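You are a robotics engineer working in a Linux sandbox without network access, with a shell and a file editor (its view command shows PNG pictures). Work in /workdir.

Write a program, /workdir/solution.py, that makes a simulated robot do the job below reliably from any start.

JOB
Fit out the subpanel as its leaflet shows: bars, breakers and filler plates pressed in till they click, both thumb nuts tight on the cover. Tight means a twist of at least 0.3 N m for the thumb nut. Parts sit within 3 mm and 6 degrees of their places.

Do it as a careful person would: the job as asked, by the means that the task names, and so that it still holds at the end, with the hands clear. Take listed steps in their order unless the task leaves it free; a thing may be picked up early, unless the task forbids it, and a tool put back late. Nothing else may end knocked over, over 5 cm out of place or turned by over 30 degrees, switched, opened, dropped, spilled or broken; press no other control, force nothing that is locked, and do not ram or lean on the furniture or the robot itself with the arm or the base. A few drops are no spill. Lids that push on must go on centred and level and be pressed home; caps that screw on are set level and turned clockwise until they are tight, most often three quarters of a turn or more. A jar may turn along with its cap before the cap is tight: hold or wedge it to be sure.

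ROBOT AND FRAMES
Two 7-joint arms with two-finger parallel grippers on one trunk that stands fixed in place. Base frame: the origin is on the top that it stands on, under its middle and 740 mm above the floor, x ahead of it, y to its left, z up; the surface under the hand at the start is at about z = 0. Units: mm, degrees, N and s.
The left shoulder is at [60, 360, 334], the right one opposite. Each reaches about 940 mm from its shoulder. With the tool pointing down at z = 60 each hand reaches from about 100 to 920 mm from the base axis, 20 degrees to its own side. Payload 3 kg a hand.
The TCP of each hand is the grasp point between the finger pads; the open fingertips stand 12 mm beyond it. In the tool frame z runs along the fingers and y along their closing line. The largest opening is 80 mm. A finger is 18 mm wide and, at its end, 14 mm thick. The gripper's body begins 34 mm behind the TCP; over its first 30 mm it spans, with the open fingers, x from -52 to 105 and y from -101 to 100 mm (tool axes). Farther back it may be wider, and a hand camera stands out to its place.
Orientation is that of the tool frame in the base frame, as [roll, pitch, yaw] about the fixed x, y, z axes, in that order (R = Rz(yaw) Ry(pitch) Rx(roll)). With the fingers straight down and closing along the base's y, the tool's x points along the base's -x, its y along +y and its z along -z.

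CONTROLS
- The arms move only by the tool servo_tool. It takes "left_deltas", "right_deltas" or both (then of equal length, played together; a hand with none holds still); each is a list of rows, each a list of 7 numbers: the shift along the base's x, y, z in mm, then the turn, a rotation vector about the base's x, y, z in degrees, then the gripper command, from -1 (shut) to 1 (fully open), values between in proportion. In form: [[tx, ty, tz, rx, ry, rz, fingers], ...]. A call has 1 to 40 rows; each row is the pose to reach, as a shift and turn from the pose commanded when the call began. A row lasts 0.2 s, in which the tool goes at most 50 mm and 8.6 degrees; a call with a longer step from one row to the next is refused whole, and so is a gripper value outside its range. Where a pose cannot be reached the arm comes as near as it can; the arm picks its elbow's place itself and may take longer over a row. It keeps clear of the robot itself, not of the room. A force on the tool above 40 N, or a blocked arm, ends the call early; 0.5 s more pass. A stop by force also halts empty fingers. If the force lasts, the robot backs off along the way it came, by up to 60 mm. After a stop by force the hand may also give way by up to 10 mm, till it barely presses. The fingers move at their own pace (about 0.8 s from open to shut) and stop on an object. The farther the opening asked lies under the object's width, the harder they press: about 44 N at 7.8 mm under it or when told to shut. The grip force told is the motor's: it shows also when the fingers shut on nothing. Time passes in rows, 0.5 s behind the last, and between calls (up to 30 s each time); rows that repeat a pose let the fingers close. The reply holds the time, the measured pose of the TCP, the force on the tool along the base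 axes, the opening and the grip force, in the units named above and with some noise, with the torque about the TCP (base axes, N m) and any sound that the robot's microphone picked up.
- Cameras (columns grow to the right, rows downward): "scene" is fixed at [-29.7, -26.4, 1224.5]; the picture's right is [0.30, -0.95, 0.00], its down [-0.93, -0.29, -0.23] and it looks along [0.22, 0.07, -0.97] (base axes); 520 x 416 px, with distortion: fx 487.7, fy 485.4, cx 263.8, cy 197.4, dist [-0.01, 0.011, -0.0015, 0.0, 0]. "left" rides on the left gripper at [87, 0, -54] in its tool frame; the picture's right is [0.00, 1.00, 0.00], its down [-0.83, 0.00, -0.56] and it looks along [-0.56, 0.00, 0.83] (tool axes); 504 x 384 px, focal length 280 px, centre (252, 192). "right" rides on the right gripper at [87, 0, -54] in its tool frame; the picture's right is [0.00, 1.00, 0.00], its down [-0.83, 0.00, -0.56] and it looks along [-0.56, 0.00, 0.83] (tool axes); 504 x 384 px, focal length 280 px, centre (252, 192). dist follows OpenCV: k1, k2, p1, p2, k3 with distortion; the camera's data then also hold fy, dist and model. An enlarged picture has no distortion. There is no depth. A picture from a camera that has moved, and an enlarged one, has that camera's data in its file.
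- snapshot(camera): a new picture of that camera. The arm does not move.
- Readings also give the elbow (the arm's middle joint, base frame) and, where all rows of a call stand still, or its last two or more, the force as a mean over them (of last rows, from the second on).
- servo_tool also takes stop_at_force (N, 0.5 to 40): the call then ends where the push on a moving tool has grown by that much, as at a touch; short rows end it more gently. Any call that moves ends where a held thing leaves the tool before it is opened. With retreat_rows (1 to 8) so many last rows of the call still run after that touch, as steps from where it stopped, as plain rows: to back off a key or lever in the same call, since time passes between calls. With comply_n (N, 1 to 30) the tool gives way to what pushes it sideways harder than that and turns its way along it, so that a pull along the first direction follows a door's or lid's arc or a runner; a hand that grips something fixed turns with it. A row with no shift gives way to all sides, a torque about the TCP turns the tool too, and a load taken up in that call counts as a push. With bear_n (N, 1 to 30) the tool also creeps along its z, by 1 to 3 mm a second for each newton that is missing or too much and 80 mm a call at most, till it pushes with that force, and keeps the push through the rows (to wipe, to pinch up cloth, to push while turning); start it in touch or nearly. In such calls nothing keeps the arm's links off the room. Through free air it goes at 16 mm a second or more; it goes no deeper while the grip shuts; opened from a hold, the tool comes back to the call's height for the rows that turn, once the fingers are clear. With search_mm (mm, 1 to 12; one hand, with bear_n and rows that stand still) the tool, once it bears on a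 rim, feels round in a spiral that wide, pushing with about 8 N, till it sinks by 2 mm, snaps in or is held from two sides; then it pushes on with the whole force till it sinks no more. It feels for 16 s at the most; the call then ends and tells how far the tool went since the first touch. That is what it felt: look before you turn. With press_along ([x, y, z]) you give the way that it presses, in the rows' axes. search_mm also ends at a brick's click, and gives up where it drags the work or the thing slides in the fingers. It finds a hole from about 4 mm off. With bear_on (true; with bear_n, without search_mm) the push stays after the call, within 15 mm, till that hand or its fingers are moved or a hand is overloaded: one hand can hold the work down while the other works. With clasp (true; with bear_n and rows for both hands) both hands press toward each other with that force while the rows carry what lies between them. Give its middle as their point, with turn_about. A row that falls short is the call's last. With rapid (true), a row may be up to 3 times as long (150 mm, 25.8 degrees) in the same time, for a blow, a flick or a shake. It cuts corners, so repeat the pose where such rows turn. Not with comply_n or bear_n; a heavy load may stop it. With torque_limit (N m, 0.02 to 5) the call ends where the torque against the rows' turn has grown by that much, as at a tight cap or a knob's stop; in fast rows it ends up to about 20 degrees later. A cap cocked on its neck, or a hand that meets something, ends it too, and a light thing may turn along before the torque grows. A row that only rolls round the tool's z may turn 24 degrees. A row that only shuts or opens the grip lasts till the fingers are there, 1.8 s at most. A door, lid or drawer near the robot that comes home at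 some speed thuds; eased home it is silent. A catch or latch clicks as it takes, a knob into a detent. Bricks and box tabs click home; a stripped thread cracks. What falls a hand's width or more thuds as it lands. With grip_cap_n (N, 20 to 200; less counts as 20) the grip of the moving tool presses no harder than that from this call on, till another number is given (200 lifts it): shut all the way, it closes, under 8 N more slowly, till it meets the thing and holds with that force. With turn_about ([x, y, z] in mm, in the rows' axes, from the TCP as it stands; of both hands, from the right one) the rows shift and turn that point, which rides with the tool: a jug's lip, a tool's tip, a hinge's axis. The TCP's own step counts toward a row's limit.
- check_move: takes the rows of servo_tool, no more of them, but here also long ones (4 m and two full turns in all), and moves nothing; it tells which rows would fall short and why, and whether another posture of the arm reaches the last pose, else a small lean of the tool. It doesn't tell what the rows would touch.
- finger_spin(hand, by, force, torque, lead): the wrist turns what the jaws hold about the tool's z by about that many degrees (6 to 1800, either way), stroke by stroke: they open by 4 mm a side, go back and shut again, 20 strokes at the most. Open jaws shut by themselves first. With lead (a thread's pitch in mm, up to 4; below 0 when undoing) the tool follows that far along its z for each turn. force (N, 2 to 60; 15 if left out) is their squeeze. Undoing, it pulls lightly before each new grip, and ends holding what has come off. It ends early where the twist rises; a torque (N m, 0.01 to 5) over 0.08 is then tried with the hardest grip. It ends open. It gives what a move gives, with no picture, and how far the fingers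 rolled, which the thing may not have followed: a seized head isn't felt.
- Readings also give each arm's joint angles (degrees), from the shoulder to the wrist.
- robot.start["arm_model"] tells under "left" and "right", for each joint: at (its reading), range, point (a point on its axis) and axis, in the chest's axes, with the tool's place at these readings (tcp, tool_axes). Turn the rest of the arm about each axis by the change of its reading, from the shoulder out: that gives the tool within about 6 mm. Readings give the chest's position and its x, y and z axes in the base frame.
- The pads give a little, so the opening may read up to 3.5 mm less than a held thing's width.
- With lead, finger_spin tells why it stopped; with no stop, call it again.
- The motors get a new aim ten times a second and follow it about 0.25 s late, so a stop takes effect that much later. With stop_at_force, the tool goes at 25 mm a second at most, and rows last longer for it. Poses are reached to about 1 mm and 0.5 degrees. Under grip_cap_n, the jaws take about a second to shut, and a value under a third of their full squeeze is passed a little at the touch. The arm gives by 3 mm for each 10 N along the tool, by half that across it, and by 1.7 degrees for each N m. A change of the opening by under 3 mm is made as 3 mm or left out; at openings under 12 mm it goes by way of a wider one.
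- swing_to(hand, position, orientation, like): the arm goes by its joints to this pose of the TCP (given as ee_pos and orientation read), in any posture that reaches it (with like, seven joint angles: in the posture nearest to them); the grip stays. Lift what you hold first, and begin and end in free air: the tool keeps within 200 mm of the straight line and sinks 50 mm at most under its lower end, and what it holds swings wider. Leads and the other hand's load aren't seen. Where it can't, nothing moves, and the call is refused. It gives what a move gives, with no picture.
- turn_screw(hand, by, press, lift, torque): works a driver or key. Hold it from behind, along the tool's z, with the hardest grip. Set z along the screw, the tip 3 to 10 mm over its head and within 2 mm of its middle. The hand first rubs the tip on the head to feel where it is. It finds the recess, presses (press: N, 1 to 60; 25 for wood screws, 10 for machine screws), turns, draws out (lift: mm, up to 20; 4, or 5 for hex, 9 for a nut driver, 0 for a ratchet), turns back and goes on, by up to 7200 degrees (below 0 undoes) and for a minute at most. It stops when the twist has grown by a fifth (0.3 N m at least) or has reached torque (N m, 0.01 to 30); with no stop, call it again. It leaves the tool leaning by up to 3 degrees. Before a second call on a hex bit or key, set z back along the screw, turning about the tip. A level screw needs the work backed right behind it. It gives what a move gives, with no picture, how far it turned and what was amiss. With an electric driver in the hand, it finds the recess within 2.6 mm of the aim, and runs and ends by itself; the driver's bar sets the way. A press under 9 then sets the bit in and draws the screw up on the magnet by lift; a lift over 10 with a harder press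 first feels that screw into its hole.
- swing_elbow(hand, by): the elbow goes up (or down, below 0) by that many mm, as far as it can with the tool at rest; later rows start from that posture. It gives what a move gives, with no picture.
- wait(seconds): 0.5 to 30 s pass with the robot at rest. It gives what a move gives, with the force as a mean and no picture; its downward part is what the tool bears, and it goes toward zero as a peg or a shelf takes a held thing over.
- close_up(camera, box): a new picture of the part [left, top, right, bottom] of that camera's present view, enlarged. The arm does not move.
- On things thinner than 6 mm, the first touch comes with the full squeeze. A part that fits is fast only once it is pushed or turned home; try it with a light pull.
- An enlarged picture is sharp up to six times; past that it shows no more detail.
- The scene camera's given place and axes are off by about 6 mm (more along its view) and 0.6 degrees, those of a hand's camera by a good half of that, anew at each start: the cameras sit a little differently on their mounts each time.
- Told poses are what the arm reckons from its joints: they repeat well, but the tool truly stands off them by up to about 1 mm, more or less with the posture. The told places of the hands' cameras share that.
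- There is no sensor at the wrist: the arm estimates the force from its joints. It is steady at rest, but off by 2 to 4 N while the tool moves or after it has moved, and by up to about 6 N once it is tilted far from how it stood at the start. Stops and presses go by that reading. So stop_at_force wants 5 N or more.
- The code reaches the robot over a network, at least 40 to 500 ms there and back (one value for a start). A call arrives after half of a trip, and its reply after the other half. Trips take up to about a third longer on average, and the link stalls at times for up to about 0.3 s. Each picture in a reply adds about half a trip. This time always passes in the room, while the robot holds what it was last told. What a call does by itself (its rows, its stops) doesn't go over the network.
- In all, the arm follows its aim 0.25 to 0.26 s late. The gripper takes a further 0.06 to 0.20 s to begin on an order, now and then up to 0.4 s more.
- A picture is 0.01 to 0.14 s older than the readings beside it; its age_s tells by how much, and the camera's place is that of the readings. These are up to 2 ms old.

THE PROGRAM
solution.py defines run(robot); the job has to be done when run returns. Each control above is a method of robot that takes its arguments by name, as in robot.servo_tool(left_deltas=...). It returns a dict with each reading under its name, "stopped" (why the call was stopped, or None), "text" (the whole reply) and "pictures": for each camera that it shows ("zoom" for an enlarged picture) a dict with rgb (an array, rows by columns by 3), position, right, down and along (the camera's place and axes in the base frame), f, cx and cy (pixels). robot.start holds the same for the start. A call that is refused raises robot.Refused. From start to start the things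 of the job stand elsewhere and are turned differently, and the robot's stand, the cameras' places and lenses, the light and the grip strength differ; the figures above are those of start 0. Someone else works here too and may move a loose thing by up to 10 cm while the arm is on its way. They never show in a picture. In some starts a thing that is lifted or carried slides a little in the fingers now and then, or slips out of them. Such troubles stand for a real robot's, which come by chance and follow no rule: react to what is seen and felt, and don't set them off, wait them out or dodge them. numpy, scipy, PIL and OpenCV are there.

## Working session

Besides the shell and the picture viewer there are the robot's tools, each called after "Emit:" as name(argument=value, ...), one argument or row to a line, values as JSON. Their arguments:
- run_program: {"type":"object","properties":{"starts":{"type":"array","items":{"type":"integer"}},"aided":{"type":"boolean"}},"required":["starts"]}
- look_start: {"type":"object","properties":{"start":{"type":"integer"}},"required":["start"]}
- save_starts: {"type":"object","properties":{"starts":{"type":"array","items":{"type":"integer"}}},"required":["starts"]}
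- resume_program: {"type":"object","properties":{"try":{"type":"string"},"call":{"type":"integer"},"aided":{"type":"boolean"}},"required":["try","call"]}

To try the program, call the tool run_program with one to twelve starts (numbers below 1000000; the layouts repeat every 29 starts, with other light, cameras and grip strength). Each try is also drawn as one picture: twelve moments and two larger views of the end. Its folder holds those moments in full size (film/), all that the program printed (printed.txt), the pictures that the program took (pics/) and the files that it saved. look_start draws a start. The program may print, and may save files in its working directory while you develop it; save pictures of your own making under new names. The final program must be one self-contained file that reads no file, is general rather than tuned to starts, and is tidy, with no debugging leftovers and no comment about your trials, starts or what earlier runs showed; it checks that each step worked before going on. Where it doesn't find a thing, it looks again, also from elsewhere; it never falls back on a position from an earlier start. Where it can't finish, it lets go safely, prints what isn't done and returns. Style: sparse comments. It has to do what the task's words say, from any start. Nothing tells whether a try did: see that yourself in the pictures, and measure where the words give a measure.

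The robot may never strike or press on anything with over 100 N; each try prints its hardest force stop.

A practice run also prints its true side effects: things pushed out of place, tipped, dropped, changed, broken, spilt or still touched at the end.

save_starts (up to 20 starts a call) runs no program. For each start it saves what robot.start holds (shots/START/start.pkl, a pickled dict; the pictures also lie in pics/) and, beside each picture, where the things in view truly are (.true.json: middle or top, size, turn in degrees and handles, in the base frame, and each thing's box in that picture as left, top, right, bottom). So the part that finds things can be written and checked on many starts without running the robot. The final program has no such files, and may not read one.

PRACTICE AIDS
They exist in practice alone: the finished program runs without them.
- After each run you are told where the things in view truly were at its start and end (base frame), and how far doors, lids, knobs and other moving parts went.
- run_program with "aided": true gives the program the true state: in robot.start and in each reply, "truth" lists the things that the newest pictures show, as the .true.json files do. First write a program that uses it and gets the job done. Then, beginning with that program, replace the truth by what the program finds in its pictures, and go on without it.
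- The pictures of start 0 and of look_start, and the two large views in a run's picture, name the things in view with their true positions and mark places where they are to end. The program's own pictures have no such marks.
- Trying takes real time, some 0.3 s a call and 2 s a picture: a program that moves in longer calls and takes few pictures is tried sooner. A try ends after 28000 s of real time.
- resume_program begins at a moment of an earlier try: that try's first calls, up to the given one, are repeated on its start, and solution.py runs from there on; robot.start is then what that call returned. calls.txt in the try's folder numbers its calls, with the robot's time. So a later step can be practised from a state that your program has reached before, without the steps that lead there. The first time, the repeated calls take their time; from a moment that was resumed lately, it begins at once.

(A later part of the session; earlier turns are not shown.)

```bash
cd /workdir; awk '{printf "%s%s%.1f ", ($1%10==0? "\n" $1 ":":""), substr($4,1,2), $2-t; t=$2} ' runs/039_start205/calls.txt | sed -n '24,76p' | tr '\n' ' '
```

```text
230:se2.4 se3.3 se2.4 se3.3 se1.0 se0.9 se1.3 se2.7 sw3.3 wa1.2  240:se2.5 cl0.2 se3.9 se2.3 se3.9 se0.9 se1.3 se2.7 cl0.2 sw4.3  250:wa1.2 sw4.7 sw1.9 wa1.2 cl0.2 se1.7 cl0.1 se1.7 se2.1 se3.5  260:se1.5 se1.5 se1.9 cl0.1 sw4.0 wa1.2 sw4.9 wa1.2 cl0.2 se2.3  270:se3.3 cl0.2 se1.9 se3.6 se3.3 se1.1 se1.3 se2.7 sw2.9 wa1.2  280:sw1.6 wa1.2 se1.7 cl0.1 se2.1 se2.2 se4.1 se0.9 se2.0 se2.7  290:cl0.2 sw5.6 wa1.2 cl0.2 se5.1 cl0.2 se3.2 se1.5 se0.9 se2.7  300:se1.3 cl0.2 sw4.1 wa1.2 se1.1 cl0.1 se2.0 se2.3 se4.1 se1.3  310:se1.5 se2.7 cl0.1 sw6.2 sw2.3 wa1.2 cl0.1 se4.5 cl0.1 se3.3  320:se2.3 se0.9 se2.7 se1.3 cl0.2 sw6.8 wa1.2 se1.0 cl0.2 se2.2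  330:se2.5 se3.9 se0.9 se1.3 se2.6 cl0.2 sw3.3 se1.7 wa1.2 cl0.2  340:se2.3 se3.1 cl0.1 se5.3 se4.4 se3.3 se1.0 se2.6 se2.7 se2.6  350:sw3.1 wa1.2 se1.3 cl0.2 se2.1 se2.3 se4.1 se1.3 se1.8 se2.7  360:cl0.2 sw6.9 sw2.6 wa1.2 cl0.2 se4.4 cl0.2 se3.3 se1.7 se0.9  370:se2.7 se1.3 cl0.2 sw7.0 wa1.2 se1.1 cl0.2 se2.2 se2.5 se3.9  380:se0.9 se1.8 se2.8 cl0.2 sw3.1 se1.3 wa1.2 cl0.2 se2.2 se3.1  390:cl0.2 se1.9 se4.3 se1.1 se1.3 se2.7 se2.5 sw3.6 wa1.2 sw1.9  400:sw2.0 se0.9 wa1.2 se1.5 cl0.2 se2.1 se2.5 se3.9 se1.2 se2.0  410:se2.8 cl0.2 sw6.5 sw2.6 wa1.2 cl0.2 se4.4 cl0.2 se3.3 se0.8  420:se1.4 se0.9 se2.6 se1.7 cl0.2 sw4.1 wa1.2 se1.1 cl0.2 se2.2  430:se2.5 se3.9 se1.8 se2.7 cl0.2 sw2.7 wa1.2 cl0.2 se2.0 se3.1  440:cl0.2 se1.9 se4.2 se3.3 se1.1 se0.9 se1.3 se2.7 sw2.8 wa1.2  450:se1.3 cl0.1 se2.5 se2.2 se3.9 se0.9 se1.5 se2.7 cl0.2 sw4.6  460:wa1.2 cl0.2 se4.4 cl0.2 se3.2 se1.3 se0.9 se2.7 se1.3 cl0.1  470:sw5.3 wa1.1 sw2.9 sw2.9 wa1.2 se1.6 cl0.2 se2.2 se3.2 se3.9  480:se1.3 se1.8 se2.9 cl0.1 sw5.8 sw2.8 sw2.4 wa1.2 cl0.2 se4.5  490:cl0.2 se3.5 se1.3 se0.9 se2.7 se1.5 cl0.2 sw7.2 wa1.2 se1.1  500:cl0.2 se2.2 se2.5 se3.9 se2.0 se2.7 cl0.2 sw3.0 wa1.2 cl0.2  510:se2.1 se3.0 cl0.2 se1.9 se4.3 se3.3 se1.1 se1.7 se2.7 sw4.2  520:wa1.2 sw2.8 sw2.0 wa1.2 se1.0 cl0.2 se3.1 se2.5 se3.9 se1.1  530:se2.0 se2.7 cl0.2 sw5.5 wa1.2 cl0.2 se4.4 cl0.2 se3.2 se1.3  540:se0.9 se2.7 se1.5 cl0.1 sw3.1 sw1.6 wa1.2 se1.1 cl0.2 se2.1  550:se2.3 se4.1 se1.3 se1.8 se2.7 cl0.1 sw7.5 sw3.4 wa1.2 cl0.2  560:se4.4 cl0.2 se3.3 se1.3 se0.9 se2.7 se1.5 cl0.1 sw3.7 wa1.2  570:se1.1 cl0.1 se2.2 se2.5 se3.9 se0.8 se2.0 se2.7 cl0.2 sw4.3  580:wa1.2 cl0.2 se2.3 se3.1 cl0.2 se2.1 se4.3 se3.3 se1.3 se0.8  590:se1.4 se2.6 sw1.8 sw2.5 wa1.2 se1.5 cl0.2 se3.0 se2.5 se3.9  600:se0.9 se1.5 se2.7 cl0.2 sw4.7 sw2.3 wa1.2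 cl0.1 se4.5 cl0.2  610:se3.2 se1.2 se0.9 se2.7 se1.3 cl0.2 sw3.0 sw1.5 wa1.2 se1.1  620:cl0.1 se2.2 se2.2 se4.1 se1.3 se2.0 se2.7 cl0.2 sw7.4 sw3.3  630:wa1.3 cl0.2 se4.4 cl0.2 se3.2 se1.9 se0.9 se2.7 se1.5 cl0.2  640:sw3.6 wa1.2 se1.1 cl0.2 se2.2 se2.3 se4.1 se2.0 se2.7 cl0.1  650:sw4.3 wa1.2 cl0.2 se2.3 se3.1 cl0.1 se2.0 se3.4 se3.3 se0.9  660:se1.3 se2.7 sw3.0 sw1.7 wa1.2 sw1.8 sw2.0 wa1.2 se2.2 cl0.2  670:se2.2 se2.3 se4.1 se0.8 se1.5 se2.7 cl0.2 sw5.3 sw1.5 wa1.2  680:cl0.1 se4.5 cl0.1 se3.8 se1.4 se0.8 se2.7 se1.3 cl0.2 sw3.8  690:sw2.1 wa1.2 se1.1 cl0.2 se2.1 se2.5 se3.9 se1.3 se1.8 se2.7  700:cl0.2 sw7.1 sw2.3 wa1.2 cl0.2 se4.5 cl0.2 se3.2 se1.3 se0.9  710:se2.7 se1.3 cl0.2 sw7.0 wa1.2 se1.1 cl0.1 se2.3 se2.3 se4.1  720:se2.0 se2.7 cl0.2 sw2.8 wa1.2 cl0.2 se2.1 se3.1 cl0.1 se2.0  730:se4.4 se3.3 se1.1 se1.7 se2.7 sw5.3 se2.0 wa1.2 se1.5 cl0.2  740:se1.6 se2.5 se4.2 se1.3 se1.5 se2.7 cl0.2 se2.6 sw3.0 sw2.9  750:wa1.1 cl0.2 se2.1 se2.7 cl0.2 se1.8 se6.8 se1.3 se1.3 se2.7  
```

```bash
cd /workdir && cat solution.py && cp solution.py tmp/probe_stops.py && ls && wc bak/final039.py && ls runs 2>/dev/null | tail -5
```

```text
def run(robot):
    print([l for l in robot.start["text"].split("\n") if 'stop' in l or 'ee_pos' in l or 'heard' in l or 'touch' in l])
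    print([l for l in robot.wait(seconds=0.5)["text"].split("\n") if 'stop' in l])
__pycache__
at.sh
ba.py
bak
base.py
build.sh
cam.py
dev.py
ed.py
fs.py
lg.sh
lg2.sh
log.txt
mont.py
ns.py
pics
pics.pkl
runs
shots
show.py
sm.py
solution.py
src
start0
tmp
vw.py
  2039  12661 106896 bak/final039.py
039_start210
039_start211
040_start205
041_start205
042_start205
```

Emit:
resume_program(
  try="039_start205",
  call=349,
  aided=true,
)

```text
start 205: the program ran to its end; ended at 633 s after 1 calls; force stops 0; side effects: none; picture: runs/043_start205/film.png
truly, at the start (base frame, mm): subpanel cover middle [251.0, 452.0, 26.0], turned 104.0 degrees; white neutral bar middle [441.0, 200.0, 7.0], turned 84.0 degrees; green ground bar middle [505.0, -6.0, 7.0], turned 53.0 degrees; white main breaker middle [220.0, -207.0, 25.0], turned -163.0 degrees; red breaker middle [154.0, 72.0, 12.0], turned 97.0 degrees; blue breaker middle [544.0, -185.0, 12.0], turned -152.0 degrees; blue breaker middle [241.0, -349.0, 12.0], turned 37.0 degrees; yellow breaker middle [427.0, -111.0, 12.0], turned -150.0 degrees; red breaker middle [469.0, -310.0, 12.0], turned -169.0 degrees; blue breaker middle [410.0, -198.0, 12.0], turned 153.0 degrees; filler plate middle [317.0, -147.0, 11.0], turned 62.0 degrees; filler plate middle [409.0, -391.0, 11.0], turned 109.0 degrees; thumb nut middle [496.0, 202.0, 9.0], turned 154.0 degrees; thumb nut middle [464.0, 92.0, 9.0], turned -122.0 degrees; subpanel leaflet middle [671.0, 108.0, 133.0], turned -90.0 degrees; cover rest middle [297.0, 396.0, 9.0], turned -84.0 degrees
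truly, at the end (base frame, mm): subpanel cover middle [251.0, 452.0, 26.0], turned 104.0 degrees; white neutral bar middle [273.0, 166.0, 42.0], turned -90.0 degrees; green ground bar middle [273.0, 34.0, 42.0], turned 90.0 degrees; white main breaker middle [353.0, 202.0, 51.0], turned -90.0 degrees; red breaker middle [154.0, 72.0, 12.0], turned 97.0 degrees; blue breaker middle [544.0, -185.0, 12.0], turned -152.0 degrees; blue breaker middle [241.0, -349.0, 12.0], turned 37.0 degrees; yellow breaker middle [427.0, -111.0, 12.0], turned -150.0 degrees; red breaker middle [469.0, -310.0, 12.0], turned -169.0 degrees; blue breaker middle [410.0, -198.0, 12.0], turned 153.0 degrees; filler plate middle [317.0, -147.0, 11.0], turned 62.0 degrees; filler plate middle [409.0, -391.0, 11.0], turned 109.0 degrees; thumb nut middle [496.0, 202.0, 9.0], turned 154.0 degrees; thumb nut middle [464.0, 92.0, 9.0], turned -122.0 degrees; cover rest middle [297.0, 396.0, 9.0], turned -84.0 degrees; subpanel leaflet middle [671.0, 108.0, 133.0], turned -90.0 degrees
['left_ee_pos: [382.9, 179.4, 214.8]', 'right_ee_pos: [381.1, -359.8, 777.8]']
[]
```

```bash
cd /workdir && sed -n 335,350p runs/039_start205/calls.txt | cut -c1-400
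```

```text
335 597.6 s close_up
336 600.9 s swing_to
337 602.6 s servo_tool
338 603.8 s wait
339 604.0 s close_up
340 606.3 s servo_tool
341 609.4 s servo_tool
342 609.5 s close_up
343 614.8 s servo_tool
344 619.2 s servo_tool
345 622.5 s servo_tool
346 623.5 s servo_tool
347 626.1 s servo_tool
348 628.8 s servo_tool
349 631.4 s servo_tool
350 634.5 s swing_to
```

```bash
cd /workdir && sed -n 385,425p runs/039_start205/calls.txt | tr '\n' ';' ; sed -n 735,760p runs/039_start205/calls.txt | tr '\n' ';'
```

```text
385 705.5 s servo_tool;386 706.7 s wait;387 706.9 s close_up;388 709.1 s servo_tool;389 712.2 s servo_tool;390 712.4 s close_up;391 714.3 s servo_tool;392 718.6 s servo_tool;393 719.7 s servo_tool;394 721.0 s servo_tool;395 723.7 s servo_tool;396 726.2 s servo_tool;397 729.8 s swing_to;398 731.0 s wait;399 732.9 s swing_to;400 734.9 s swing_to;401 735.8 s servo_tool;402 737.0 s wait;403 738.5 s servo_tool;404 738.7 s close_up;405 740.8 s servo_tool;406 743.3 s servo_tool;407 747.2 s servo_tool;408 748.4 s servo_tool;409 750.4 s servo_tool;410 753.2 s servo_tool;411 753.4 s close_up;412 759.9 s swing_to;413 762.5 s swing_to;414 763.7 s wait;415 763.9 s close_up;416 768.3 s servo_tool;417 768.5 s close_up;418 771.8 s servo_tool;419 772.6 s servo_tool;420 774.0 s servo_tool;421 774.9 s servo_tool;422 777.5 s servo_tool;423 779.2 s servo_tool;424 779.4 s close_up;425 783.5 s swing_to;735 1402.8 s swing_to;736 1404.8 s servo_tool;737 1406.0 s wait;738 1407.5 s servo_tool;739 1407.7 s close_up;740 1409.3 s servo_tool;741 1411.8 s servo_tool;742 1416.0 s servo_tool;743 1417.3 s servo_tool;744 1418.8 s servo_tool;745 1421.5 s servo_tool;746 1421.7 s close_up;747 1424.3 s servo_tool;748 1427.3 s swing_to;749 1430.2 s swing_to;750 1431.3 s wait;751 1431.5 s close_up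;752 1433.6 s servo_tool;753 1436.3 s servo_tool;754 1436.5 s close_up;755 1438.3 s servo_tool;756 1445.1 s servo_tool;757 1446.4 s servo_tool;758 1447.7 s servo_tool;759 1450.4 s servo_tool;760 1456.1 s swing_to;
```

Emit:
resume_program(
  try="039_start205",
  call=560,
  aided=true,
)

```text
start 205: the program ran to its end; ended at 1058 s after 1 calls; force stops 1, the hardest at 87 N; side effects: pn breaker6 is still touched; picture: runs/044_start205/film.png
truly, at the start (base frame, mm): subpanel cover middle [251.0, 452.0, 26.0], turned 104.0 degrees; white neutral bar middle [441.0, 200.0, 7.0], turned 84.0 degrees; green ground bar middle [505.0, -6.0, 7.0], turned 53.0 degrees; white main breaker middle [220.0, -207.0, 25.0], turned -163.0 degrees; red breaker middle [154.0, 72.0, 12.0], turned 97.0 degrees; blue breaker middle [544.0, -185.0, 12.0], turned -152.0 degrees; blue breaker middle [241.0, -349.0, 12.0], turned 37.0 degrees; yellow breaker middle [427.0, -111.0, 12.0], turned -150.0 degrees; red breaker middle [469.0, -310.0, 12.0], turned -169.0 degrees; blue breaker middle [410.0, -198.0, 12.0], turned 153.0 degrees; filler plate middle [317.0, -147.0, 11.0], turned 62.0 degrees; filler plate middle [409.0, -391.0, 11.0], turned 109.0 degrees; thumb nut middle [496.0, 202.0, 9.0], turned 154.0 degrees; thumb nut middle [464.0, 92.0, 9.0], turned -122.0 degrees; subpanel leaflet middle [671.0, 108.0, 133.0], turned -90.0 degrees; cover rest middle [297.0, 396.0, 9.0], turned -84.0 degrees
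truly, at the end (base frame, mm): subpanel cover middle [251.0, 452.0, 26.0], turned 104.0 degrees; white neutral bar middle [273.0, 166.0, 42.0], turned -90.0 degrees; green ground bar middle [273.0, 34.0, 42.0], turned 90.0 degrees; white main breaker middle [353.0, 202.0, 51.0], turned -90.0 degrees; red breaker middle [154.0, 72.0, 12.0], turned 97.0 degrees; blue breaker middle [353.0, 113.0, 51.0], turned -90.0 degrees; yellow breaker middle [501.0, -220.0, 51.0], turned 0.0 degrees; blue breaker middle [410.0, -198.0, 12.0], turned 153.0 degrees; filler plate middle [317.0, -147.0, 11.0], turned 62.0 degrees; filler plate middle [409.0, -391.0, 11.0], turned 109.0 degrees; thumb nut middle [496.0, 202.0, 9.0], turned 154.0 degrees; thumb nut middle [464.0, 92.0, 9.0], turned -122.0 degrees; subpanel leaflet middle [671.0, 108.0, 133.0], turned -90.0 degrees
['left_ee_pos: [381.0, 359.8, 777.7]', 'right_ee_pos: [506.0, -219.7, 75.0]', 'stops so far: 1, the hardest at 87 N']
['stops so far: 1, the hardest at 87 N']
```

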